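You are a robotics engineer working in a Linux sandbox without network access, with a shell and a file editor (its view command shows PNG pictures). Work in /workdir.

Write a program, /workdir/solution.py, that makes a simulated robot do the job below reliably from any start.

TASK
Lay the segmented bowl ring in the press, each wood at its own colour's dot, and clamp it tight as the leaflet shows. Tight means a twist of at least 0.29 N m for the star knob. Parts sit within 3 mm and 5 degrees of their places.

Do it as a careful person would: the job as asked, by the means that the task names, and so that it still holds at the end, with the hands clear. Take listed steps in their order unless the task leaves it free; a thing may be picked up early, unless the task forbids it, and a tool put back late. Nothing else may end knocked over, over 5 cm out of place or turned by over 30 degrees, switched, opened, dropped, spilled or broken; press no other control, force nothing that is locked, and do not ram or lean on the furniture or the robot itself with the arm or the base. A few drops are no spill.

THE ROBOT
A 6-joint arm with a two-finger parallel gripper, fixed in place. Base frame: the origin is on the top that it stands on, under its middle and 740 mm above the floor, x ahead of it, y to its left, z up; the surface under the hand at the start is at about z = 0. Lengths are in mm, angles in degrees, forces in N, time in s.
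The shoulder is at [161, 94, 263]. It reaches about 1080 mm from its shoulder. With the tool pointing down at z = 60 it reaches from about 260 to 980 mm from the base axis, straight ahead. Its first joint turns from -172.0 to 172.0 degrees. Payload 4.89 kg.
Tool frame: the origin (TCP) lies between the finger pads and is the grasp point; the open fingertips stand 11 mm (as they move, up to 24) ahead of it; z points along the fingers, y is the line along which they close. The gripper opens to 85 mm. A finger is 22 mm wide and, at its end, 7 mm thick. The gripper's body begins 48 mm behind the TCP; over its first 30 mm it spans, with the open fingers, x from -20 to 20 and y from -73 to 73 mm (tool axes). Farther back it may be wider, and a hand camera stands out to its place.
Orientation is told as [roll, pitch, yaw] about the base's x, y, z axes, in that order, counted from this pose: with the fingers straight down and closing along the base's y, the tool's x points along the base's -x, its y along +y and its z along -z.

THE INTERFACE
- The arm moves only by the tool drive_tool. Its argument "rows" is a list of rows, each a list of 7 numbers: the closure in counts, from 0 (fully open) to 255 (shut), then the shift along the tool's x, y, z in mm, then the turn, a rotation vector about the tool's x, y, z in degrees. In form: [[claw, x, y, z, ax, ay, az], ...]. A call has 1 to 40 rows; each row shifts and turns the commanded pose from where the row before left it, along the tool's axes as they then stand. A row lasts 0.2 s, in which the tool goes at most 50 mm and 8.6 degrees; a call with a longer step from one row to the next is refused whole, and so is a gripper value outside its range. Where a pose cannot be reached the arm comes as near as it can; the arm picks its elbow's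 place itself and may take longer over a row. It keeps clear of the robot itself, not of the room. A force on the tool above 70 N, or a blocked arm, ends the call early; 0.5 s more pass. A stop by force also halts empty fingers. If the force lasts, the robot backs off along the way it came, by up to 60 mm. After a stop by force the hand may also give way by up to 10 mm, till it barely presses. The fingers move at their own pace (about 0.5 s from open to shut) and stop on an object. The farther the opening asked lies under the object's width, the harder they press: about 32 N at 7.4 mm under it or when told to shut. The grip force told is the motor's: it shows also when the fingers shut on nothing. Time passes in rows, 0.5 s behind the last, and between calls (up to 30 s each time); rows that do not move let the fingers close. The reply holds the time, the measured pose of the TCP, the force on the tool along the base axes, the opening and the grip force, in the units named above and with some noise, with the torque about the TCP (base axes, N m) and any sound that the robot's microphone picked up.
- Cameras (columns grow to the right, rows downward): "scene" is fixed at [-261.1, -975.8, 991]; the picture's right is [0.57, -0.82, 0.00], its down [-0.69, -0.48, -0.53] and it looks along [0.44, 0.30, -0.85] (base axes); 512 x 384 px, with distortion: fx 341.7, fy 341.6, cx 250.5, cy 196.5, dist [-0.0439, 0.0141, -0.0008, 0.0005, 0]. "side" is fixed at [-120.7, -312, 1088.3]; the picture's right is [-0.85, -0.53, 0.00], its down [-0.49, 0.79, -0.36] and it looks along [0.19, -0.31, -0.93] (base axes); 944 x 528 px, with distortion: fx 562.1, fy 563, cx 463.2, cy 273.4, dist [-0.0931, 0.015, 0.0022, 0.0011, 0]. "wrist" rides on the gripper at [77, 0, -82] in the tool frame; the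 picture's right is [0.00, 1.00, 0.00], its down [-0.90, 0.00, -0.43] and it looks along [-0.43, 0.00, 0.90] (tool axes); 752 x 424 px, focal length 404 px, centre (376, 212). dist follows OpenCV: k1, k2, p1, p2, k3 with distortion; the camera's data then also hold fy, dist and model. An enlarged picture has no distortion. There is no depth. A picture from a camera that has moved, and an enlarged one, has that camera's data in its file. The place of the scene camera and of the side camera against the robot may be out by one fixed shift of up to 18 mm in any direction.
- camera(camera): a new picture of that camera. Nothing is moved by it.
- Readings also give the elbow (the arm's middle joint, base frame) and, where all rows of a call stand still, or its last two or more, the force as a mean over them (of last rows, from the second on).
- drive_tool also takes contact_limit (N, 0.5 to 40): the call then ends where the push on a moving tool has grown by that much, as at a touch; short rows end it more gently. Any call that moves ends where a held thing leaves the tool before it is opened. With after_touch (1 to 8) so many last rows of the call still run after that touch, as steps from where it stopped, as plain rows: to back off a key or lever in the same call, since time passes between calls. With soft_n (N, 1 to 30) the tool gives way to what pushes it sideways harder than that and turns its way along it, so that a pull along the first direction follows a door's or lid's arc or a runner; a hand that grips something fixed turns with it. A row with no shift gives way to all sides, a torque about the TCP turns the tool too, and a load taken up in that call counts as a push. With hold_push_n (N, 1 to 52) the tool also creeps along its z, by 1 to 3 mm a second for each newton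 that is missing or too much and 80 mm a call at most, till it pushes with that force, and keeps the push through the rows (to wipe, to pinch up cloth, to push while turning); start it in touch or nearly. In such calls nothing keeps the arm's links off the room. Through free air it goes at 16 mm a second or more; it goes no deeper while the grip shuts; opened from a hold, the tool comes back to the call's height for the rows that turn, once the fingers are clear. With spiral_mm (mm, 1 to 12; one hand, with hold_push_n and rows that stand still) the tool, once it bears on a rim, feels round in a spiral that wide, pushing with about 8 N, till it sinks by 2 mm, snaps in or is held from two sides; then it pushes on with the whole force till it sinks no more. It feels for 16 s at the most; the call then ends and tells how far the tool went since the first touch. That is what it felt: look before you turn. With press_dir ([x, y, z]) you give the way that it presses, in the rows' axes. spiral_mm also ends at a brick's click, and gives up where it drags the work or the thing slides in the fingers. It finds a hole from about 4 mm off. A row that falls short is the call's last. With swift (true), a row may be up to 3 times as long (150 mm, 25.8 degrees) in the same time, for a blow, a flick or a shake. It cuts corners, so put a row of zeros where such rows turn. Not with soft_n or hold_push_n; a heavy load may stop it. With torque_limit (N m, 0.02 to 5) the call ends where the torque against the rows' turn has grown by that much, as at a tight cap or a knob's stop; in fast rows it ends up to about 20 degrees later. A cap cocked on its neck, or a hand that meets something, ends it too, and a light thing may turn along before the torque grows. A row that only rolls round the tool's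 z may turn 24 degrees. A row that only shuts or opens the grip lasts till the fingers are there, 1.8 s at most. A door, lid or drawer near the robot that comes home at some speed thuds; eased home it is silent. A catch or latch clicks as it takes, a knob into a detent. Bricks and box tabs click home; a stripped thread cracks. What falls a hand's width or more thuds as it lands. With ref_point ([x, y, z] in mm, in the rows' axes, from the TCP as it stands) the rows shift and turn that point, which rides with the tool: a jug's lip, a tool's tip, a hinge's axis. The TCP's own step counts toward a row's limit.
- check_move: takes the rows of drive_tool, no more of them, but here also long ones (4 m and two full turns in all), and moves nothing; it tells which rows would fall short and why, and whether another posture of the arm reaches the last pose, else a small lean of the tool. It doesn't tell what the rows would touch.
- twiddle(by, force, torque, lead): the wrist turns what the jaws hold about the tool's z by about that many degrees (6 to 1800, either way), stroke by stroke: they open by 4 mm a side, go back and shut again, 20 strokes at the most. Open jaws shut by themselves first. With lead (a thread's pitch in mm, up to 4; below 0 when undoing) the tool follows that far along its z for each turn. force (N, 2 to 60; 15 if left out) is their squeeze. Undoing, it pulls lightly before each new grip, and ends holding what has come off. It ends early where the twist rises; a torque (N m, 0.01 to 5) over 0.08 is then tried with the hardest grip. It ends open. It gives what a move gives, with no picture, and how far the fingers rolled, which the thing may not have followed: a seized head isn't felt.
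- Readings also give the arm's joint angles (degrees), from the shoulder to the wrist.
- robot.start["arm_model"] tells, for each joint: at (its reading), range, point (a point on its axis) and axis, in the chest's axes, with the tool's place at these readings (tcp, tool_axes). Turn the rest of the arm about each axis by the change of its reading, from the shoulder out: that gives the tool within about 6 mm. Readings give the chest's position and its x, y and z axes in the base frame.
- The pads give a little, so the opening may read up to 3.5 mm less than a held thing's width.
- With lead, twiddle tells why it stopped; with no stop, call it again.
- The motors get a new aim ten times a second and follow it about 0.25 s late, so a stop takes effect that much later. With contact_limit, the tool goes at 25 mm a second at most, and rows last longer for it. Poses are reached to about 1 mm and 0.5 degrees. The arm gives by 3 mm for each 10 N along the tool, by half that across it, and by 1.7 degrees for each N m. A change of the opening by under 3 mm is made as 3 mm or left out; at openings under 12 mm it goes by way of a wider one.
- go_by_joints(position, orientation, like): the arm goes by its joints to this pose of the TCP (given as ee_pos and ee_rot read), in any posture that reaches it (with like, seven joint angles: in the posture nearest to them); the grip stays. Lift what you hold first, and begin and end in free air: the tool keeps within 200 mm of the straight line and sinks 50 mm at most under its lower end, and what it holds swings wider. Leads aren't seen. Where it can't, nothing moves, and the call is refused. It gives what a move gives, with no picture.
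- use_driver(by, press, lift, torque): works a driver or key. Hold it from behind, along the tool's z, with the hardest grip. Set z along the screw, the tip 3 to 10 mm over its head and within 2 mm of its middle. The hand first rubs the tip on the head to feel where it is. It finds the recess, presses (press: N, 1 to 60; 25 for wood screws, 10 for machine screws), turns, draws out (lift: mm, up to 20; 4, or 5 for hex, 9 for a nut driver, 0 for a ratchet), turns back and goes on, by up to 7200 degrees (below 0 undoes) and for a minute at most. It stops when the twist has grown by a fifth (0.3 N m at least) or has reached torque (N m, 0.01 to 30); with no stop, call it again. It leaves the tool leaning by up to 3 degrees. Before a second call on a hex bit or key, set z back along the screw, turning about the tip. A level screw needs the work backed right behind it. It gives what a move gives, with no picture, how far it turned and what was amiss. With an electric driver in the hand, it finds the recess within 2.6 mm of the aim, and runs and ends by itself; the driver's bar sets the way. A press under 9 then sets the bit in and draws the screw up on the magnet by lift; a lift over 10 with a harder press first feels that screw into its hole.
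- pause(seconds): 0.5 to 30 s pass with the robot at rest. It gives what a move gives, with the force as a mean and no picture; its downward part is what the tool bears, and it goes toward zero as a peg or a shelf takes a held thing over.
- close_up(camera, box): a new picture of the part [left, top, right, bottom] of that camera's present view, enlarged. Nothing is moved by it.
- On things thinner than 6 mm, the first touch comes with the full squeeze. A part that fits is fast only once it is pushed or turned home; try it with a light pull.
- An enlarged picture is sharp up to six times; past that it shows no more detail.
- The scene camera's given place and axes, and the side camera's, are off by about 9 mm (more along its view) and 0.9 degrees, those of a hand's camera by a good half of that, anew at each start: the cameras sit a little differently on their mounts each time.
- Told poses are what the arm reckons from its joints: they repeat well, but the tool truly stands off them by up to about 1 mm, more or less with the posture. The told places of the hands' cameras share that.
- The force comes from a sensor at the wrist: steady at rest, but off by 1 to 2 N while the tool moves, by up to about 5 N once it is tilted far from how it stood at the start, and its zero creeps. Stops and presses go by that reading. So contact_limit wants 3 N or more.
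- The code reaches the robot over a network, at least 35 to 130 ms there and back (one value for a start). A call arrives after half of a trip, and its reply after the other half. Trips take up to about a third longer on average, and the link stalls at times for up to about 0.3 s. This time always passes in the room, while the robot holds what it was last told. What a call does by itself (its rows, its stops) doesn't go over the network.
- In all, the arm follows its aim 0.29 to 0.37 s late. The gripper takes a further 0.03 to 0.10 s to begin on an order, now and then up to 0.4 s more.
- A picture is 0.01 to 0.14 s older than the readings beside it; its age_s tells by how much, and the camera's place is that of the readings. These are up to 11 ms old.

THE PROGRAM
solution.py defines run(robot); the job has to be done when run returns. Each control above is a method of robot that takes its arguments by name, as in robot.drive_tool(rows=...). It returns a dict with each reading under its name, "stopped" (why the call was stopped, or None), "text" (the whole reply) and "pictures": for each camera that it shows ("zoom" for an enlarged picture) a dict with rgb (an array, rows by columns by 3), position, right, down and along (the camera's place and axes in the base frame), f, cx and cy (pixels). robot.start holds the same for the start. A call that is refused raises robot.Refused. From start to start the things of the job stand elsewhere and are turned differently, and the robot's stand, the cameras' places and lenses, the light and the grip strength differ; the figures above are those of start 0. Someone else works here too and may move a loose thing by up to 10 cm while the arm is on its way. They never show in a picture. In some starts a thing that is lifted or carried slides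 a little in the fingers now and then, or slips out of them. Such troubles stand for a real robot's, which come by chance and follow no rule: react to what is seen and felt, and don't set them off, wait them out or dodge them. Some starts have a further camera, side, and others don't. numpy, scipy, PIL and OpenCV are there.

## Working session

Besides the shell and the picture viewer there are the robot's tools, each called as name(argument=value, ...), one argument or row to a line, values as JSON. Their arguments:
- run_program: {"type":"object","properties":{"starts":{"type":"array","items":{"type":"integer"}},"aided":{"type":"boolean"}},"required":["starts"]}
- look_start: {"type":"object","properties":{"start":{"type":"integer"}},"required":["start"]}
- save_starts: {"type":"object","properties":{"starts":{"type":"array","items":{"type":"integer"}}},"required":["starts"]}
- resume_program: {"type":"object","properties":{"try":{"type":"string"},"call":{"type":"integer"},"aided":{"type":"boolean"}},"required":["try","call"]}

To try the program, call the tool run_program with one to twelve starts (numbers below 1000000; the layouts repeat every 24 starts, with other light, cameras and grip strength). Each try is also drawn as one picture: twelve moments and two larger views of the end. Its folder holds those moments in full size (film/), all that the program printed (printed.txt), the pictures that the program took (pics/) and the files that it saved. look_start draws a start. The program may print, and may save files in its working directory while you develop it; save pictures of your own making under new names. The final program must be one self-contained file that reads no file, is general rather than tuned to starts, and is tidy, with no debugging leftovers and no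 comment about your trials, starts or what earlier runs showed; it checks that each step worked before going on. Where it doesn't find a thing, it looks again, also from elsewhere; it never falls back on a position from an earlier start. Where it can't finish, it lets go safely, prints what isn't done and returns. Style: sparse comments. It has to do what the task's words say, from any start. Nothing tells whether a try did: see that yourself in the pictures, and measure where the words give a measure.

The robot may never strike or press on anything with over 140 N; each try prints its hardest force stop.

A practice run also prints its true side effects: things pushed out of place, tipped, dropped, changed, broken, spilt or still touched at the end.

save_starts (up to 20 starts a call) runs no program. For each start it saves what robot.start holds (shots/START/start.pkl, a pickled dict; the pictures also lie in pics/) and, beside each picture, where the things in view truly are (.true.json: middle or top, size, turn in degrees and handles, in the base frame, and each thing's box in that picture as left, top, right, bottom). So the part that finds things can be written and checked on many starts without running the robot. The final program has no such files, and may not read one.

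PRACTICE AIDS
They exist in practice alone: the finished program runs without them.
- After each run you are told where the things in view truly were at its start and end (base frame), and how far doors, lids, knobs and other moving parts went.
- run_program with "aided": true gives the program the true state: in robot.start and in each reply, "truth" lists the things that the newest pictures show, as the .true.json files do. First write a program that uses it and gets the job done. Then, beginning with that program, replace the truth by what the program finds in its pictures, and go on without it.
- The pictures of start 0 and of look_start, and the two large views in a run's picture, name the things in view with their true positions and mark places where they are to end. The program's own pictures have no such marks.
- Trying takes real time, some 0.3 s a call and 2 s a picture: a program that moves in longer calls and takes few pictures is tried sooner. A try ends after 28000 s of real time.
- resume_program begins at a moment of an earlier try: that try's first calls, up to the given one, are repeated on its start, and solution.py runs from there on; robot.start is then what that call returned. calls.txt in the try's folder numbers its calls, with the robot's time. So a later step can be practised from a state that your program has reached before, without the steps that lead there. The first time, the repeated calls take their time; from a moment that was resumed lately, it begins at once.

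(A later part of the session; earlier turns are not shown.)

```bash
cd /workdir; cat src/h_job.py
```

```text
class Job:
    def __init__(self, robot):
        self.robot = robot
        self.arm = Arm(robot)
        self.room = Room(self.arm.kin)
        self.plan = Planner(self.room)
        self.hold = self.table = self.lost = None
        self.tight = False

    def checked(self, stopped):
        """Passes on why a move ended early, unless the held part has gone."""
        if self.hold and self.arm.width < self.hold.width - 7:
            self.hold, self.lost = None, at_height(self.arm.p, 0)
            raise Setback("the part slipped out")
        return stopped

    def move(self, *stops):
        if self.checked(self.arm.move(*stops)):
            raise Setback("the way was blocked")

    def travel(self, goal, *beyond):
        """Goes to a pose by a free route, if there is one and the poses beyond it are in reach too."""
        spheres = self.hold.spheres() if self.hold else hand_spheres(self.arm.opening)
        for stops in islice(self.room.routes(self.arm.aim, goal, spheres, bool(self.hold)), 3):
            if self.arm.reaches([*stops, *beyond]):
                self.move(*stops)
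                return True
        return False

    def look(self):
        view = self.arm.look()
        if self.table is not None:
            view.tint(self.table)
        return view

    def look_at(self, target, distance, facing=180.0, lean=25.0):
        """A picture of the target. The camera's side faces `facing`, counted from the way out from the base."""
        self.arm.set_opening(85)
        facing += bearing(target - self.arm.kin.root)
        for more, aside in sorted(product((0, 12, 24, -25), (0, 15, -20, 40, -45, 90, -90, 180)),
                                  key=lambda option: abs(option[0]) + abs(option[1]) / 2):
            R = tool_axes(facing + aside, lean + more)
            if self.travel((target - R @ (LENS_AT + distance * LENS_AXES[:, 2]), R)):
                return self.look()
        return None

    def rise(self):
        """Lifts the hand above everything; it swings forward first where the robot's own body is in the way."""
        arm, root = self.arm, self.arm.kin.root
        for angle in (0, 10, 20, 30):
            swing = turn(-np.sign(bearing(arm.p - root)) * angle * UP)
            p, R = root + swing @ (arm.p - root), swing @ arm.R
            if arm.reaches([(p, R), (at_height(p, 400), R)]):
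                return self.move((p, R), (at_height(p, 400), R))

    def find_press(self):
        pictures = self.robot.start["pictures"]
        guesses = sorted((spot_press(View(pictures[name])) for name in pictures if name != "wrist"), key=lambda g: -g[0])
        sweep = [at_height(self.arm.kin.root, 0) + 560 * heading(a) for a in (-60, -15, 30, 75, -100)]
        self.rise()
        for guess in [place for _, place in guesses] + sweep:
            view = self.look_at(guess, 480, -125)
            score, centre = spot_press(view) if view else (0, None)
            if score > 0.15 and apart(centre, guess) > 100:
                view = self.look_at(centre, 480, -125) or view
                score, centre = spot_press(view)
            if score > 0.15 and self.measure_press(Press(view, centre)):
                self.table = self.room.press.table_colour(view)
                return
        raise Trouble("the press can't be found")

    def measure_press(self, press):
        self.room.press, sightings = press, []
        for distance, facing, lean in ((310, -45, 0), (300, -135, 0), (290, 135, 25), (225, 45, 0), (260, 90, 0), (330, -90, 12)):
            view = self.look_at(press.centre + PLATE_TOP * UP, distance, facing, lean)
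            dots = press.find_dots(view, 20) if view else {}
            if len(dots) >= 5:
                sightings.append((view, dots))
                self.arm.mount, misfit = press.calibrate(sightings)
                if len(sightings) >= 4 and misfit < 1.0 and press.read_colours(sightings):
                    return True
        self.room.press, self.arm.mount = None, np.zeros(6)
        return False

    def overviews(self):
        for along, facing in ((-380, 0), (-130, 0), (120, 180), (330, 180)):
            yield self.room.press.centre + along * self.room.axis, 500, facing

    def survey(self):
        room, press = self.room, self.room.press
        room.axis = max(heading(press.bearings()[::3]), key=lambda way: way @ (self.arm.kin.root - press.centre))
        views = [(self.look_at(*where), where[0]) for where in self.overviews()]
        views = [(view, target) for view, target in views if view]
        room.leaflet = Leaflet([view for view, _ in views], press)
        if room.leaflet.score < 0.3:
            raise Trouble("the leaflet, which the hand has to keep clear of, can't be made out")
        for view, target in views:
            room.notice(view, target, 450)
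            room.mask(view)
        room.map_clutter([view for view, _ in views])
        known = np.concatenate([press.corners(), room.leaflet.corners(0)[:2], *(part.outline() for part in room.parts)])
        room.area = cv2.convexHull(known[:, :2].astype(np.float32))

    def look_round(self, target):
        """Pictures of a place from two sides."""
        views = (self.look_at(target, 270, facing, 8) for facing in (-45, 135, 45))
        return list(islice((view for view in views if view), 2))

    def search(self, kind):
        """Looks where a part was last, then over the whole table, at the press, and at the table from nearer by."""
        room = self.room
        near = [(room.press.centre + along * room.axis + ahead * room.leaflet.ahead, 340, facing) for facing in (30, 210)
                for ahead in (-30, -260, 180) for along in range(-480, 400, 210)]
        for target, distance, facing in [(self.lost, 0, 0), *self.overviews(), (room.press.centre, 0, 0), *near]:
            if target is not None and self.plan.missing(kind):
                views = [self.look_at(target, distance, facing)] if distance else self.look_round(target)
                if not distance and len(views) == 2:
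                    room.notice_fallen(views, kind, target, self.plan.goals(kind))
                for view in filter(None, views):
                    room.notice(view, target, 0.8 * distance or 250)
        if self.plan.goals(kind) and not any(part.kind == kind for part in room.parts):
            raise Trouble(f"no {kind} part can be found")

    def approach(self, kind):
        """Goes over a part and returns a hold on it that rests on a picture from there."""
        fresh = []
        for _ in range(20):
            hold = next(self.plan.holds(kind, self.arm.aim), None)
            if hold is None:
                break
            hover = backed(hold.pose, HOVER)
            self.arm.set_opening(hold.opening)
            if hold.part in fresh and apart(hover[0], self.arm.p) < 10 and np.sum(hover[1] * self.arm.R) > 2.97:
                return hold
            if self.travel(hover, hold.pose):
                self.lost = at_height(hold.part.p, 0)
                if hold.part.astray:
                    return hold
                fresh = self.room.notice(self.look(), hold.part.p, 150)
                if self.plan.missing(kind) and not any(part.kind == kind for part in fresh):
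                    raise Setback("the part isn't where it was")
                if any(part.kind == kind and apart(part.p, hold.part.p) < 20 for part in fresh):
                    continue
            self.plan.failed.append(hold.pose)
        raise Setback(f"no {kind} part can be reached")

    def sight_held(self):
        """The held part's pose as the hand camera sees it: near where it should be, unless it is clearly elsewhere."""
        view, (x, y, z) = self.look(), self.arm.R.T
        part = self.hold.part_at(self.arm.p, self.arm.R)
        near = part.refit([view], [(0.7 * x, 0 * y), (0.7 * z, 0 * y)], (1, 0.7, 0.4, 0.3), pull=0.004, colour=False)
        far = part.refit([view], [(3 * x, 0 * y), (4 * z, 0 * y), (0 * y, 5 * y)], pull=0.01, colour=False)
        seen = far if far.score > near.score + 0.04 else near
        return seen, (seen.p - part.p) @ self.arm.R, np.linalg.norm(turn_between(part.R, seen.R))

    def pick(self, hold):
        arm, part = self.arm, hold.part
        self.move(backed(hold.pose, HOVER - 10))
        arm.settle(backed(hold.pose, HOVER - 10))
        arm.feel(hold.pose)
        self.room.parts.remove(part)
        widths = (20, 50) if part.kind in WOODS and not hold.direct else (hold.width - 4, hold.width + 2)
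        if np.linalg.norm(arm.p - hold.pose[0]) < 3.5 and widths[0] < arm.grip(0) < widths[1]:
            y = arm.R[:, 1]
            centred = Part(part.kind, part.p + y * (y @ (arm.p - hold.pose[0])), arm.R @ hold.pose[1].T @ part.R)
            self.hold = Hold(centred, (arm.p, arm.R), arm.width, hold.opening, hold.direct)
            if hold.direct:
                _, self.hold.bias, turned = self.sight_held()
                self.hold.direct = np.linalg.norm(self.hold.bias) < 3.2 and turned < 6
            self.move(raised(arm.aim, LIFT))
        else:
            self.plan.failed.append(hold.pose)
            arm.grip(hold.opening)
            self.move(backed(arm.aim, HOVER))
            raise Setback("the part wasn't gripped")

    def check_hold(self):
        """Looks whether the part has slid between the pads since it was gripped."""
        seen, shift, turned = self.sight_held()
        if np.linalg.norm(shift - self.hold.bias) > 1.9 or turned > 3:
            self.hold.part = Part(seen.kind, seen.p - self.arm.R @ self.hold.bias, seen.R)
            self.hold.pose = (self.arm.p, self.arm.R)

    def release(self, gap, *retreat):
        width, self.hold = self.hold.width, None
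        self.arm.grip(width + 2 * gap)
        if retreat:
            self.move(*retreat)

    def lower(self, height, slack=2.0, limit=6.0):
        """Goes straight down to the height, or to a touch that comes twice at the same place."""
        arm, before = self.arm, np.inf
        while height + slack < arm.p[2] < before - 1:
            before = arm.p[2]
            self.checked(arm.feel((at_height(arm.aim[0], height), arm.aim[1]), limit))

    def set_down(self):
        """Puts the held part on a free spot of the table."""
        arm, hold = self.arm, self.hold
        for pose, again in islice(self.plan.rests(hold, arm.aim), 16):
            if self.travel(raised(pose, LIFT + 10), pose, again.pose):
                self.lower(pose[0][2] - 6)
                if arm.p[2] - pose[0][2] < 12:
                    self.room.parts.append(again.part)
                    self.release((hold.opening - hold.width) / 2, backed(arm.aim, HOVER))
                    return
                self.move(raised(pose, LIFT + 10))
        raise Trouble(f"there is no free spot for the {hold.part.kind} part")

    def seat(self, height, catch):
        """Lowers the held part, and feels it in once it is within `catch`; returns how far the tool stays above the height."""
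        arm = self.arm
        for _ in range(3):
            self.lower(height - 3, 3 + SEATED)
            before = arm.p[2]
            if height + SEATED < before < height + catch:
                self.checked(arm.wiggle(12, 3))
            if not height + SEATED < arm.p[2] < before - 1:
                break
        return arm.p[2] - height

    def wedge_in(self, goal, outward):
        """Lowers a segment outside its place, where the gap is wider, and slides it in just above the fence."""
        arm, over = self.arm, raised(goal, FENCE_TOP - PLATE_TOP + 2)
        above = (at_height(goal[0] + outward, goal[0][2] + SEG_HEIGHT + 4), goal[1])
        self.move(above)
        arm.settle(above)
        self.lower(over[0][2])
        if arm.p[2] < over[0][2] + 4:
            self.checked(arm.feel((at_height(arm.aim[0] - outward, arm.aim[0][2]), arm.aim[1]), 12.0))
        return self.seat(goal[0][2], 10)

    def slip_on(self, goal, depth):
        self.move(raised(goal, depth + 4))
        self.arm.settle(raised(goal, depth + 4))
        return self.seat(goal[0][2], depth + 4)

    def tamp(self, top):
        """Presses on a point with the shut fingers; returns whether it bears them at that height."""
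        arm, p = self.arm, top + finger_reach(0) * UP
        pose = (p, arm.kin.axes(p, -UP, np.clip(arm.kin.roll(*arm.aim), -160, 160)))
        arm.set_opening(0)
        if not self.travel(raised(pose, 35)):
            raise Setback("there is no way to the press")
        self.lower(p[2] - 5, limit=10.0)
        bears = abs(arm.p[2] - p[2]) < SEATED + 0.4
        self.move(raised(arm.aim, 35))
        return bears

    def confirm(self, k):
        """Feels whether the segment at dot k is down, and counts it as lost if it isn't."""
        if not self.tamp(self.room.press.slot(k)[0] + SEG_HEIGHT / 2 * UP):
            self.lost = at_height(self.room.placed.pop(k).p, 0)
            raise Setback("a segment isn't down in its place")

    def check_ring(self):
        views = self.look_round(self.room.press.centre + FENCE_TOP * UP)
        for k, part in list(self.room.placed.items()):
            seen = views and Part(part.kind, *self.room.press.slot(k)).refit(views, floating(1, 1.5), (1.5, 1, 0.7, 0.4))
            if not seen or seen.score < 0.35 or np.linalg.norm(seen.p - part.p) > 2.5:
                self.confirm(k)

    def insert(self):
        arm, kind = self.arm, self.hold.part.kind
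        name, pose = self.plan.best_goal(self.hold, self.plan.goals(kind))[1]
        depth = SEG_HEIGHT if kind in WOODS else ROD_TOP - Part(kind, *pose).bottom()
        if not self.travel(raised(self.hold.tool_for(*pose), depth + 13)):
            raise Setback("there is no way to the press")
        for offset in (8, 12, 16):
            self.check_hold()
            goal = self.hold.tool_for(*pose)
            left = self.wedge_in(goal, offset * pose[1][:, 0]) if kind in WOODS else self.slip_on(goal, depth)
            if left < (10 if kind in WOODS else SEATED + 1):
                self.room.placed[name] = Part(kind, *pose)
                self.release(4 if kind in WOODS else 6, raised(arm.aim, depth + 20))
                if kind in WOODS and left > SEATED:
                    self.confirm(name)
                return
            self.move(raised(arm.aim, depth + 13 - left))
        raise Setback("the part doesn't go in")

    def tighten(self):
        """Runs the knob down stroke by stroke, and ends in small steps until the twist is there."""
        arm, kin, centre = self.arm, self.arm.kin, self.room.press.centre
        start, turned = centre + (STACK["knob"] - 6 + finger_reach(50)) * UP, 0.0
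        axes = kin.axes(start, -UP, np.array(-160.0))
        arm.set_opening(64)
        if not self.travel(raised((start, axes), 30)):
            raise Setback("there is no way to the knob")
        arm.feel((start, axes))
        for _ in range(14):
            sunk = min(turned / 360 * ROD_PITCH, STACK["knob"] - KNOB_HOME)
            self.move((start - sunk * UP, kin.axes(start, -UP, kin.roll(*arm.aim))))
            arm.roll_by(-160 - kin.roll(*arm.aim))
            arm.grip(54)
            rest = arm.torque[2]
            if arm.grip(0) < 40:
                raise Trouble("the knob isn't on the rod")
            arm.drive([raised(arm.aim, -0.8)])
            arm.roll_by(320, torque_limit=0.12)
            while kin.roll(*arm.aim) < 155 and arm.torque[2] - rest < TWIST:
                arm.roll_by(4)
            turned += kin.roll(*arm.aim) + 160
            tight = arm.torque[2] - rest >= TWIST
            arm.grip(62)
            if tight:
                self.move(raised(arm.aim, 45))
                self.tight = self.tamp(centre + (KNOB_HOME + 12) * UP)
                break
        if not self.tight:
            raise Trouble("the knob doesn't come down tight on the collar")

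    def step(self, kind, doubtful):
        """Takes one part to the press, or to where it can be gripped better; returns whether it is in."""
        if self.hold:
            self.set_down()
        if self.plan.missing(kind):
            self.search(kind)
            if not self.plan.goals(kind):
                return True
        if "disc" not in self.room.placed and (kind == "disc" or doubtful) and not any(part.astray for part in self.room.parts):
            self.check_ring()
        self.pick(self.approach(kind))
        if not self.hold.direct:
            return False
        self.insert()
        return True

    def work(self):
        self.find_press()
        self.survey()
        tries, total, doubtful = 0, 0, False
        while kind := next((kind for kind in SHAPES if self.plan.goals(kind)), None):
            tries, total = tries + 1, total + 1
            if tries > 12 or total > 70:
                raise Trouble(f"the {kind} part can't be put in")
            try:
                if self.step(kind, doubtful):
                    tries = 0
                doubtful = False
            except Setback as why:
                print(f"{kind}: {why}")
                doubtful = apart(self.arm.p, self.room.press.centre) < PLATE_HALF
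        self.tighten()

    def withdraw(self):
        """Lets go of what the hand still holds, and takes the hand away."""
        with suppress(Trouble, Setback):
            if self.hold:
                self.set_down()
        with suppress(Setback):
            if self.hold:
                self.lower(0.0)
                self.release(4)
        self.arm.move(backed(self.arm.aim, 90))

    def left_to_do(self):
        waiting = [f"{self.plan.needed(kind)} x {kind}" for kind in SHAPES if self.plan.needed(kind)] if self.room.press else ["all parts"]
        return ", ".join(waiting + ["the tightening"])


def run(robot):
    job = Job(robot)
    try:
        job.work()
    except (Trouble, Setback, robot.Refused) as why:
        print(f"Stopped: {why}. Not done: {job.left_to_do()}.")
    job.withdraw()
```

```bash
cd /workdir; cat src/c_view.py src/d_press.py
```

```text
def ramp(x, low, high):
    return np.clip((x - low) / (high - low), 0, 1).astype(np.float32)


def grid(centre, half, pitch, z):
    steps = np.arange(-half, half + pitch / 2, pitch)
    x, y = np.meshgrid(centre[0] + steps, centre[1] + steps, indexing="ij")
    return np.stack([x, y, np.full_like(x, z)], -1)


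def ring_mean(image, seen, pitch, inner, outer):
    """Mean of a top view over a ring round every point, and the share of the ring that is seen."""
    n = int(outer / pitch) + 1
    r = np.hypot(*np.mgrid[-n:n + 1, -n:n + 1]) * pitch
    kernel = ((r >= inner) & (r <= outer)).astype(np.float32)
    kernel /= kernel.sum()
    seen = seen.astype(np.float32)
    share = cv2.filter2D(seen, -1, kernel, borderType=cv2.BORDER_CONSTANT)
    total = cv2.filter2D(image * seen, -1, kernel, borderType=cv2.BORDER_CONSTANT)
    return total / np.maximum(share, 1e-3), share


def peaks(score, least, spacing):
    """Indices of the local maxima above `least`, the highest first."""
    found = np.argwhere((score == maximum_filter(score, spacing)) & (score > least))
    return sorted(map(tuple, found), key=lambda i: -score[i])


class View:
    """A picture with the pose of its camera."""

    def __init__(self, picture, tool=None, opening=None):
        self.rgb = np.asarray(picture["rgb"], np.float32)
        self.focal = np.array([picture["f"], picture.get("fy", picture["f"])])
        self.centre = np.array([picture["cx"], picture["cy"]])
        self.dist = picture.get("dist")
        self.p = np.array(picture["position"], float)
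        self.R = np.array([picture["right"], picture["down"], picture["along"]], float).T
        self.tool, self.opening = tool, opening
        smooth = cv2.GaussianBlur(self.rgb, (0, 0), 0.7)
        self.log = np.log(smooth + 6.0)
        self.smooth = np.dstack([smooth, cv2.GaussianBlur(self.rgb.mean(axis=2), (0, 0), 4.0) + 12.0])
        self.open = np.ones(self.rgb.shape[:2], np.float32)
        self.woods = None

    def mount(self, error):
        p, R = self.tool
        self.p, self.R = p + R @ (LENS_AT + error[:3]), R @ LENS_AXES @ turn(error[3:])
        return self

    def hide(self, corners):
        """Masks what a convex solid with these corners covers."""
        depth = (corners - self.p) @ self.R[:, 2] - 20.0
        cuts = [a + (b - a) * da / (da - db) for a, da in zip(corners, depth) if da > 0
                for b, db in zip(corners, depth) if db <= 0]
        if depth.max() > 0:
            pixels = self.project(np.array([*corners[depth > 0], *cuts]))
            cv2.fillConvexPoly(self.open, cv2.convexHull(pixels.round().astype(np.int32)), 0.0)

    def hide_fingers(self):
        p, R = self.tool
        half, tip = self.opening / 2, finger_reach(self.opening)
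        for section in (((-0.5, 1.5), (9, 1.5), (-0.5, -40), (17, -40)), ((5, -8), (15, -8), (5, -50), (30, -50)),
                        ((8, -36), (30, -36), (8, -70), (60, -70))):
            for side in (1, -1):
                corners = [(x, side * (half + y), tip + z) for x in (-12.5, 13.5) for y, z in section]
                self.hide(p + np.array(corners) @ R.T)

    def tint(self, table):
        """Tells the woods apart by how much redder and yellower than the table they are."""
        soft = np.log(cv2.GaussianBlur(self.rgb, (0, 0), 1.0) + 6.0) - table
        red, yellow = soft[..., 0] - soft[..., 1], soft[..., 1] - soft[..., 2]
        wood = ramp(red + 0.7 * yellow + 0.12 * np.clip(soft[..., 1], -1, 0.5), 0.09, 0.19)
        padauk, dark = ramp(red, 0.38, 0.55), ramp(red - 0.5 * yellow - 0.05 * soft[..., 1], 0.05, 0.13)
        self.woods = {"padauk": padauk, "walnut": wood * dark * (1 - padauk), "maple": wood * (1 - dark)}
        self.coloured = np.maximum(wood, ramp(np.hypot(red, yellow), 0.25, 0.35))

    def project(self, points):
        q = (points - self.p) @ self.R
        q = q[..., :2] / np.maximum(q[..., 2:], 1.0)
        if self.dist is not None:
            k1, k2, p1, p2, k3 = self.dist
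            x, y = np.moveaxis(np.clip(q, -1.5, 1.5), -1, 0)
            r2 = x * x + y * y
            s = 1 + r2 * (k1 + r2 * (k2 + r2 * k3))
            q = np.stack([x * s + 2 * p1 * x * y + p2 * (r2 + 2 * x * x),
                          y * s + 2 * p2 * x * y + p1 * (r2 + 2 * y * y)], -1)
        return q * self.focal + self.centre

    def scale(self, point):
        """Pixels to the millimetre at a point."""
        return self.focal[0] / max((point - self.p) @ self.R[:, 2], 1.0)

    def at(self, image, pixels):
        """Samples an image between its pixels; outside of it the value is 0."""
        flat = np.asarray(pixels, np.float32).reshape(-1, 2)
        rows = np.pad(flat, ((0, -len(flat) % 512), (0, 0))).reshape(-1, 512, 2)
        values = cv2.remap(image, np.clip(rows, -9, 9999), None, cv2.INTER_LINEAR)
        return values.reshape(-1, *image.shape[2:])[:len(flat)].reshape(np.shape(pixels)[:-1] + image.shape[2:])

    def sample(self, image, points):
        return self.at(image, self.project(points))

    def sees(self, points):
        return self.sample(self.open, points) > 0.99


def spot_press(view):
    """Score and place of the best match for wood, blue channel, wooden fence and blue plate."""
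    points = grid((0, 0), 1100, 3.0, PLATE_TOP + 3)
    seen = view.sees(points)
    warmth = view.sample(view.log[..., 0] - view.log[..., 2], points)
    rings = [ring_mean(warmth, seen, 3.0, *r) for r in ((15, 54), (66, 80), (87, 95), (101, 122))]
    boss, channel, fence, plate = (mean for mean, _ in rings)
    score = np.minimum.reduce([(boss - channel) / 2, (boss - plate) / 2, fence - channel, fence - plate])
    score[np.minimum.reduce([share for _, share in rings]) < 0.6] = 0
    best = np.unravel_index(np.argmax(score), score.shape)
    return float(score[best]), at_height(points[best], 0)


class Press:
    """The press: its middle, its turn and the wood that each of its twelve dots asks for."""

    def __init__(self, view, centre):
        around = heading(np.arange(0, 360, 30.0))
        shifts = grid((0, 0), 6, 1.5, 0).reshape(-1, 3)
        best = -np.inf
        for yaw in np.arange(0, 30, 0.75):
            dots = centre + shifts[:, None] + DOT_CIRCLE * heading(yaw + np.arange(0, 360, 30.0)) + PLATE_TOP * UP
            rim, beside = (view.sample(view.log[..., 1], dots[:, :, None] + r * around) for r in (7.8, 11))
            score = np.median(rim - beside, axis=2).mean(axis=1)
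            if score.max() > best:
                best, self.yaw, self.centre = score.max(), yaw, centre + shifts[score.argmax()]
        beside_screws = np.r_[40:360:90, 50:360:90]
        corners = [self.centre + 146 * heading(self.yaw + step + beside_screws) + PLATE_TOP * UP for step in (0, 30, 60)]
        warmth = [np.median(view.sample(view.log[..., 0] - view.log[..., 2], c)) for c in corners]
        self.yaw += 30 * np.argmin(warmth)
        self.woods = None

    def corners(self, margin=0.0):
        flat = self.centre + (PLATE_HALF + margin) * np.sqrt(2) * heading(self.yaw + np.arange(45, 360, 90))
        return np.r_[flat, flat + PLATE_TOP * UP]

    def bearings(self):
        return self.yaw + np.arange(0, 360, 30.0)

    def dots(self):
        return self.centre + DOT_CIRCLE * heading(self.bearings()) + PLATE_TOP * UP

    def slot(self, k):
        """Pose of a segment's middle when it lies at dot k."""
        p = self.centre + SLOT_CIRCLE * heading(self.bearings()[k])
        return at_height(p, PLATE_TOP + SEG_HEIGHT / 2), turn(self.bearings()[k] * UP)

    def find_dots(self, view, search):
        """Pixels of the dots' middles, from the outer edges of their white rims."""
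        around, green = heading(np.arange(0, 360, 12.0)), view.log[..., 1]

        def rim_contrast(middles):
            rim, beside = (view.sample(green, middles[..., None, :] + r * around[::2]) for r in (7.8, 10.8))
            return np.median(np.clip(rim - beside, -1, 1), axis=-1)

        shifts = grid((0, 0), search, 1.0, 0).reshape(-1, 1, 3)
        common = shifts[rim_contrast(self.dots() + shifts).mean(axis=1).argmax()]
        radii, found = np.arange(7.0, 11.0, 0.1), {}
        for k, middle in enumerate(self.dots() + common):
            near = grid(middle, 3, 0.5, middle[2]).reshape(-1, 3)
            middle = near[rim_contrast(near).argmax()]
            if not view.sees(middle + 11 * around).all():
                continue
            for _ in range(2):
                profile = view.sample(view.rgb[..., 1], middle + around[:, None] * radii[:, None])
                fall = cv2.GaussianBlur(-np.diff(profile, axis=1), (0, 0), 3.5, sigmaY=0.01)
                edge = radii[fall.argmax(axis=1)] + 0.05
                fit = least_squares(lambda x: edge - x[2] - around[:, :2] @ x[:2], [0, 0, DOT_RADIUS],
                                    loss="cauchy", f_scale=0.15)
                middle = middle + [*fit.x[:2], 0]
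            if np.mean(np.abs(fit.fun) < 0.35) > 0.8 and abs(fit.x[2] - DOT_RADIUS) < 0.9:
                found[k] = view.project(middle)
        return found

    def calibrate(self, sightings):
        """Fits the press's pose and the hand camera's mounting error; returns that and the misfit."""
        def misfit(x):
            self.centre, self.yaw = x[6:9], x[9]
            dots = self.dots()
            errors = [view.mount(x[:6]).project(dots[list(found)]) - list(found.values())
                      for view, found in sightings if found]
            prior = np.r_[x[:3] / 5, x[3:6] / 0.6, x[8] / 0.3] * 0.3
            return np.r_[np.concatenate(errors).ravel(), prior]

        fit = least_squares(misfit, np.r_[np.zeros(6), self.centre, self.yaw], loss="soft_l1", f_scale=0.4)
        misfit(fit.x)
        return fit.x[:6], float(np.sqrt(np.mean(fit.fun[:-7] ** 2)))

    def read_colours(self, sightings):
        patch = grid((0, 0), 3, 1.5, 0).reshape(-1, 3)
        colours = []
        for k, middle in enumerate(self.dots()):
            seen = [view.sample(view.log, middle + patch).mean(axis=0)
                    - np.median(view.sample(view.log, self.centre + FENCE_TOP * UP + 35 * heading(self.bearings())), axis=0)
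                    for view, found in sightings if k in found]
            if not seen:
                return False
            colours.append(np.median(seen, axis=0))
        red, green, _ = np.array(colours).T
        self.woods = ["padauk" if r - g > 0.55 else "maple" if g > -0.5 else "walnut" for r, g in zip(red, green)]
        return True

    def table_colour(self, view):
        points = np.concatenate([self.centre + r * heading(np.arange(0, 360, 3.0)) for r in (185, 200, 215)])
        colours = view.sample(view.log, points[view.sees(points)])
        return np.median(colours - colours[:, 1:2], axis=0) + np.median(colours[:, 1])
```

```bash
cd /workdir; cat src/e_parts.py
```

```text
class Shape:
    """A rigid shape, as points along its edges with their directions and the normals of the two faces there."""

    def __init__(self, size, edges, core, hidden=()):
        self.size, self.core = np.array(size, float), np.array(core, float)
        self.points, self.tangents, self.faces = (np.concatenate(part) for part in zip(*edges))
        self.skin = np.array([*self.points, *hidden])

    def match(self, view, p, R, blur, wood=None):
        """How well the picture shows the shape at each of the poses, from 0 to about 1."""
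        rays = np.einsum("bi,bij->bj", view.p - p, R)[:, None] - self.points
        facing = (np.einsum("bni,nfi->bnf", rays, self.faces) > 0).sum(axis=2)
        used = facing.any(axis=0)
        place = lambda local: view.project(p[:, None] + local @ R.transpose(0, 2, 1))
        facing, points = facing[:, used], self.points[used]
        pixels = place(points)
        along = place(points + self.tangents[used]) - pixels
        length = np.linalg.norm(along, axis=2) + 1e-9
        across = along[..., ::-1] * [1, -1] / length[..., None]
        across *= np.sign(dot(across, place(points + self.faces[used].sum(axis=1)) - pixels))[..., None]
        across *= max(blur * view.scale(p[0]), 0.9)
        seen = np.minimum(view.at(view.open, pixels + across), view.at(view.open, pixels - across))
        outer, inner = view.at(view.smooth, pixels + across), view.at(view.smooth, pixels - across)
        step = np.linalg.norm((outer - inner)[..., :3], axis=2) / ((outer + inner)[..., 3] / 2 + 1)
        edge = step / (step + 0.15)
        outline, crease = (facing == 1) * length, (facing == 2) * length * (0.4 if blur < 1.2 else 0.0)
        if wood is not None:
            within, beyond = view.at(view.woods[wood], pixels - across), view.at(view.woods[wood], pixels + across)
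            edge = np.where(facing == 1, 0.6 * edge + 0.4 * (within - beyond), edge)
        weight = outline + crease
        score = (weight * seen * edge).sum(axis=1) / (weight * (0.75 * seen + 0.25)).sum(axis=1)
        if wood is not None:
            core = place(self.core)
            visible = view.at(view.open, core)
            score *= ((view.at(view.woods[wood], core) * visible).sum(axis=1) + 0.1) / (visible.sum(axis=1) + 0.2)
        return score


def lathe(profile, count, lobes=0.0):
    """Edges of a round body, from its profile as (radius, height) going up the outside and into the hole."""
    angles = np.arange(count) * 360.0 / count
    out, sway = heading(angles), np.radians(6 * angles)[:, None]
    profile, edges = np.array(profile, float), []
    normals = unit(np.diff(profile, axis=0))[:, ::-1] * [1, -1]
    for (radius, height), faces in zip(profile[1:-1], zip(normals[:-1], normals[1:])):
        wave = lobes if radius > 20 else 0.0
        tangents = unit(np.cross(UP, out) * radius - out * 6 * wave * np.sin(sway))
        sideways = np.cross(tangents, UP)
        edges.append((out * (radius + wave * np.cos(sway)) + height * UP, tangents,
                      np.stack([sideways * r + UP * z for r, z in faces], 1)))
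    return edges


def segment_shape():
    slant, half = (SEG_LONG - SEG_SHORT) / 2 / SEG_DEPTH, SEG_HEIGHT / 2

    def level(inset, z):
        x = SEG_DEPTH / 2 - inset
        return np.array([[sx * x, sy * ((SEG_LONG + SEG_SHORT) / 4 + sx * x * slant - inset), z]
                         for sx, sy in ((1, -1), (1, 1), (-1, 1), (-1, -1))])

    levels = [level(1, -half), level(0, 1 - half), level(0, half - 1), level(1, half)]
    walls = [unit(np.cross(np.roll(low, -1, 0) - low, high - low)) for low, high in zip(levels, levels[1:])]
    walls = [np.tile(-UP, (4, 1)), *walls, np.tile(UP, (4, 1))]
    lines = [(ring[i - 1], ring[i], walls[k][i - 1], walls[k + 1][i - 1]) for k, ring in enumerate(levels) for i in range(4)]
    lines += [(levels[1][i], levels[2][i], walls[2][i - 1], walls[2][i]) for i in range(4)]
    edges = []
    for a, b, *faces in lines:
        count = round(np.linalg.norm(b - a) / 4.5)
        t = (np.arange(count)[:, None] + 0.5) / count
        edges.append((a + t * (b - a), np.tile(unit(b - a), (count, 1)), np.tile(faces, (count, 1, 1))))
    return Shape((SEG_DEPTH, SEG_LONG, SEG_HEIGHT), edges, list(product((-7, 7), (-12, 0, 12), (-7, 7))))


SEGMENT = segment_shape()
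SHAPES = {
    "padauk": SEGMENT, "walnut": SEGMENT, "maple": SEGMENT,
    "disc": Shape((152, 152, 32), lathe([(0, -16), (76, -15.6), (76, -4.4), (0, -4)], 60)
                  + lathe([(23, 0), (23, 15.3), (22.3, 16), (6, 16), (5.4, 15)], 24),
                  55 * heading(np.arange(0, 360, 30.0)) - 4 * UP, hidden=70 * heading(np.arange(0, 360, 30.0)) - 16 * UP),
    "collar": Shape((34, 34, 10), lathe([(0, -5), (16, -5), (17, -4), (17, 4), (16, 5), (0, 5)], 36)
                    + lathe([(9, 5), (6.4, 5), (5.4, 4), (5.4, 0)], 14), 12 * heading(np.arange(0, 360, 45.0)) + 5 * UP),
    "knob": Shape((50, 50, 24), lathe([(0, 0), (23.4, 0), (23.4, 10), (0, 20)], 48, lobes=1.7)
                  + lathe([(9, 12), (6.5, 12), (5.5, 11)], 12), 14 * heading(np.arange(0, 360, 45.0)) + 11 * UP,
                  hidden=14 * heading(np.arange(0, 360, 20.0)) - 12 * UP),
}
WOODS = ("padauk", "walnut", "maple")


def climb(score, start, spread, blurs, count=260):
    """Cross-entropy search for the best score, which is sharpened from round to round."""
    random = np.random.default_rng(0)
    mean, cover = np.array(start, float), np.diag(np.square(spread))
    for blur in blurs:
        tries = np.vstack([mean, random.multivariate_normal(mean, cover, count)])
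        best = tries[np.argsort(-score(tries, blur))[:count // 14]]
        offsets = best - best[:8].mean(axis=0)
        mean, cover = best[:8].mean(axis=0), 0.15 * cover + 1.3 * offsets.T @ offsets / len(best)
    return mean, float(score(mean[None], blurs[-1])[0])


@dataclass(eq=False)
class Part:
    """A loose part, with the pose of its middle and how well a picture showed it there."""

    kind: str
    p: np.ndarray
    R: np.ndarray
    score: float = 0.0
    scale: float = 0.0
    astray: bool = False  # it has fallen and doesn't simply stand on the table

    @property
    def shape(self):
        return SHAPES[self.kind]

    def outline(self):
        return self.p + self.shape.skin @ self.R.T

    def bottom(self):
        return self.outline()[:, 2].min()

    def radius(self):
        return self.shape.size.max() / 2

    def upright(self):
        return abs(self.R[2, 2]) > 0.995

    def overlaps(self, other):
        return np.linalg.norm(self.p - other.p) < 0.45 * (self.shape.size[0] + other.shape.size[0])

    def refit(self, views, freedoms, blurs=(3, 2, 1.5, 1, 0.7, 0.4, 0.3), pull=0.0, colour=True):
        """The best match within the freedoms, each of them a likely (shift, turn) in the base frame."""
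        freedoms, wood = np.array(freedoms, float), self.kind if colour and self.kind in WOODS else None

        def poses(x):
            return self.p + x @ freedoms[:, 0], turn(x @ freedoms[:, 1]) @ self.R

        def score(x, blur):
            return np.mean([self.shape.match(view, *poses(x), blur, wood) for view in views], axis=0) - pull * np.linalg.norm(x, axis=1)

        x, best = climb(score, np.zeros(len(freedoms)), np.ones(len(freedoms)), blurs)
        return Part(self.kind, *poses(x), best + pull * np.linalg.norm(x), views[0].scale(self.p))


def sliding(shift, spin):
    return [(shift * np.eye(3)[0], 0 * UP), (shift * np.eye(3)[1], 0 * UP), (0 * UP, spin * UP)]


def floating(shift, spin):
    return [(shift * axis, 0 * UP) for axis in np.eye(3)] + [(0 * UP, spin * axis) for axis in np.eye(3)]


def fit_segment(view, wood, seed):
    yaws, places = np.arange(0, 360, 15.0), grid(seed, 5, 5, seed[2]).reshape(-1, 3)
    p, R = np.repeat(places, len(yaws), 0), np.tile(turn(yaws[:, None] * UP), (len(places), 1, 1))
    scores = SEGMENT.match(view, p, R, 4.0, wood).reshape(len(places), -1)
    by_yaw = scores.max(axis=0)
    tops = [k for k in np.argsort(-by_yaw) if by_yaw[k] >= max(by_yaw[k - 1], by_yaw[(k + 1) % len(yaws)])]
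    starts = [Part(wood, places[scores[:, k].argmax()], R[k]) for k in tops[:3] if by_yaw[k] > 0.6 * by_yaw.max()]
    fits = [part.refit([view], sliding(2.5, 7), (3, 2, 1.5, 1)) for part in starts]
    return max(fits, key=lambda part: part.score).refit([view], sliding(0.5, 1.5), (0.7, 0.4, 0.3))


def segment_seeds(view, middle, half):
    points = grid(middle, half, 2.5, SEG_HEIGHT / 2)
    seen = view.sees(points)
    for wood in WOODS:
        image = view.sample(view.woods[wood], points) * seen
        around = ring_mean(image, seen, 2.5, 38, 48)[0]
        score = cv2.GaussianBlur(image, (0, 0), 3.2) - 0.8 * around
        yield from ((wood, points[i]) for i in peaks(score, 0.42, 11))


def round_seeds(view, kind, middle, half):
    """Places where the edges of a top view run round the part's rim and its hole."""
    radius, z, pitch = {"disc": (76, 12, 2.5), "collar": (17, 10, 1.25), "knob": (23, 21, 1.5)}[kind]
    points = grid(middle, half, pitch, z)
    top = cv2.GaussianBlur(view.sample(view.log, points), (0, 0), 0.8)
    seen = cv2.erode(view.sees(points).astype(np.float32), np.ones((5, 5)))
    slope = (cv2.Sobel(top, -1, 0, 1) + 1j * cv2.Sobel(top, -1, 1, 0)) / 8
    lines = seen * (slope**2).sum(axis=2) / ((np.abs(slope) ** 2).sum(axis=2) + 0.002)
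    score = 0.0
    for r, width, weight in ((radius, 2.5 if kind == "knob" else pitch, 1.0), (5.5, pitch, 0.5 * (kind != "disc"))):
        n = int(r / pitch) + 4
        offset = (np.arange(-n, n + 1)[:, None] + 1j * np.arange(-n, n + 1)) * pitch + 1e-6
        ring = np.abs(np.abs(offset) - r) <= width
        kernel = ring * (offset / np.abs(offset)) ** 2 / ring.sum()
        score = score + weight * sum(cv2.filter2D(np.float32(part(lines)), -1, np.float32(part(kernel)))
                                     for part in (np.real, np.imag))
    return [(score[i], at_height(points[i], SHAPES[kind].size[2] / 2)) for i in peaks(score, 0.2, 15)]


def fit_round(view, kind, seed):
    yaws = (0, 20, 40) if kind == "knob" else (0,)
    fits = [Part(kind, seed, turn(yaw * UP)).refit([view], sliding(2, 6 * (kind == "knob")), (2, 1.5, 1, 0.7, 0.4, 0.3))
            for yaw in yaws]
    return max(fits, key=lambda part: part.score)


def find_parts(view, kinds, middle, half):
    """The loose parts that the picture shows within a square of the table."""
    found = []

    def keep(part, least):
        if part.score > least and view.sees(part.outline()).mean() > 0.7:
            if not any(part.overlaps(other) for other in found):
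                found.append(part)

    for kind, least in (("disc", 0.35), ("knob", 0.6), ("collar", 0.75)):
        for strength, seed in round_seeds(view, kind, middle, half)[:6] if kind in kinds else ():
            core = seed + SHAPES[kind].core
            core = core[view.sees(core)]
            if strength > least and len(core):
                wooden = view.sample(view.coloured, core).mean()
                if wooden > 0.6 if kind == "disc" else wooden < 0.5:
                    keep(fit_round(view, kind, seed), 0.45)
    for wood, seed in segment_seeds(view, middle, half):
        if wood in kinds and all(apart(seed, other.p) > other.shape.size[0] / 2 for other in found):
            keep(fit_segment(view, wood, seed), 0.46)
    return found


def fallen_attitudes(kind):
    if kind in WOODS:
        rests = [turn(t) for t in ((0, 0, 0), (0, 90, 0), (0, -90, 0), (25, 0, 0), (-25, 0, 0), (0, 25, 0), (0, -25, 0))]
        rests += [turn([-90, 0, 0]) @ turn([0, 0, -15])]
        return [turn(yaw * UP) @ rest for rest in rests for yaw in range(0, 360, 20)]
    return [np.eye(3), *(turn(tilt * heading(way)) for tilt in (14, 28) for way in range(0, 360, 45))]


def find_fallen(views, kind, floors, guesses):
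    """The best match, in any attitude, for a part that has come down on one of these points or at a guessed pose."""
    shape, wood, starts = SHAPES[kind], kind if kind in WOODS else None, []
    if wood:
        floors = floors[np.min([view.sample(view.woods[wood], floors + 16 * UP) for view in views], axis=0) > 0.4]
    for R in fallen_attitudes(kind) if len(floors) else ():
        p = floors - (shape.skin @ R[2]).min() * UP
        scores = sum(shape.match(view, p, np.tile(R, (len(p), 1, 1)), 3.0, wood) for view in views)
        starts += [Part(kind, p[k], R, scores[k]) for k in np.argsort(-scores)[:8]]
    chosen = [Part(kind, *pose) for pose in guesses]
    for part in sorted(starts, key=lambda part: -part.score):
        if len(chosen) < 30 and sum(np.linalg.norm(part.p - other.p) < 14 for other in chosen) < 4:
            chosen.append(part)
    return [part.refit(views, floating(2.5, 7), (3, 2.5, 2, 1.5, 1, 1, 0.7, 0.5, 0.4)) for part in chosen]
```

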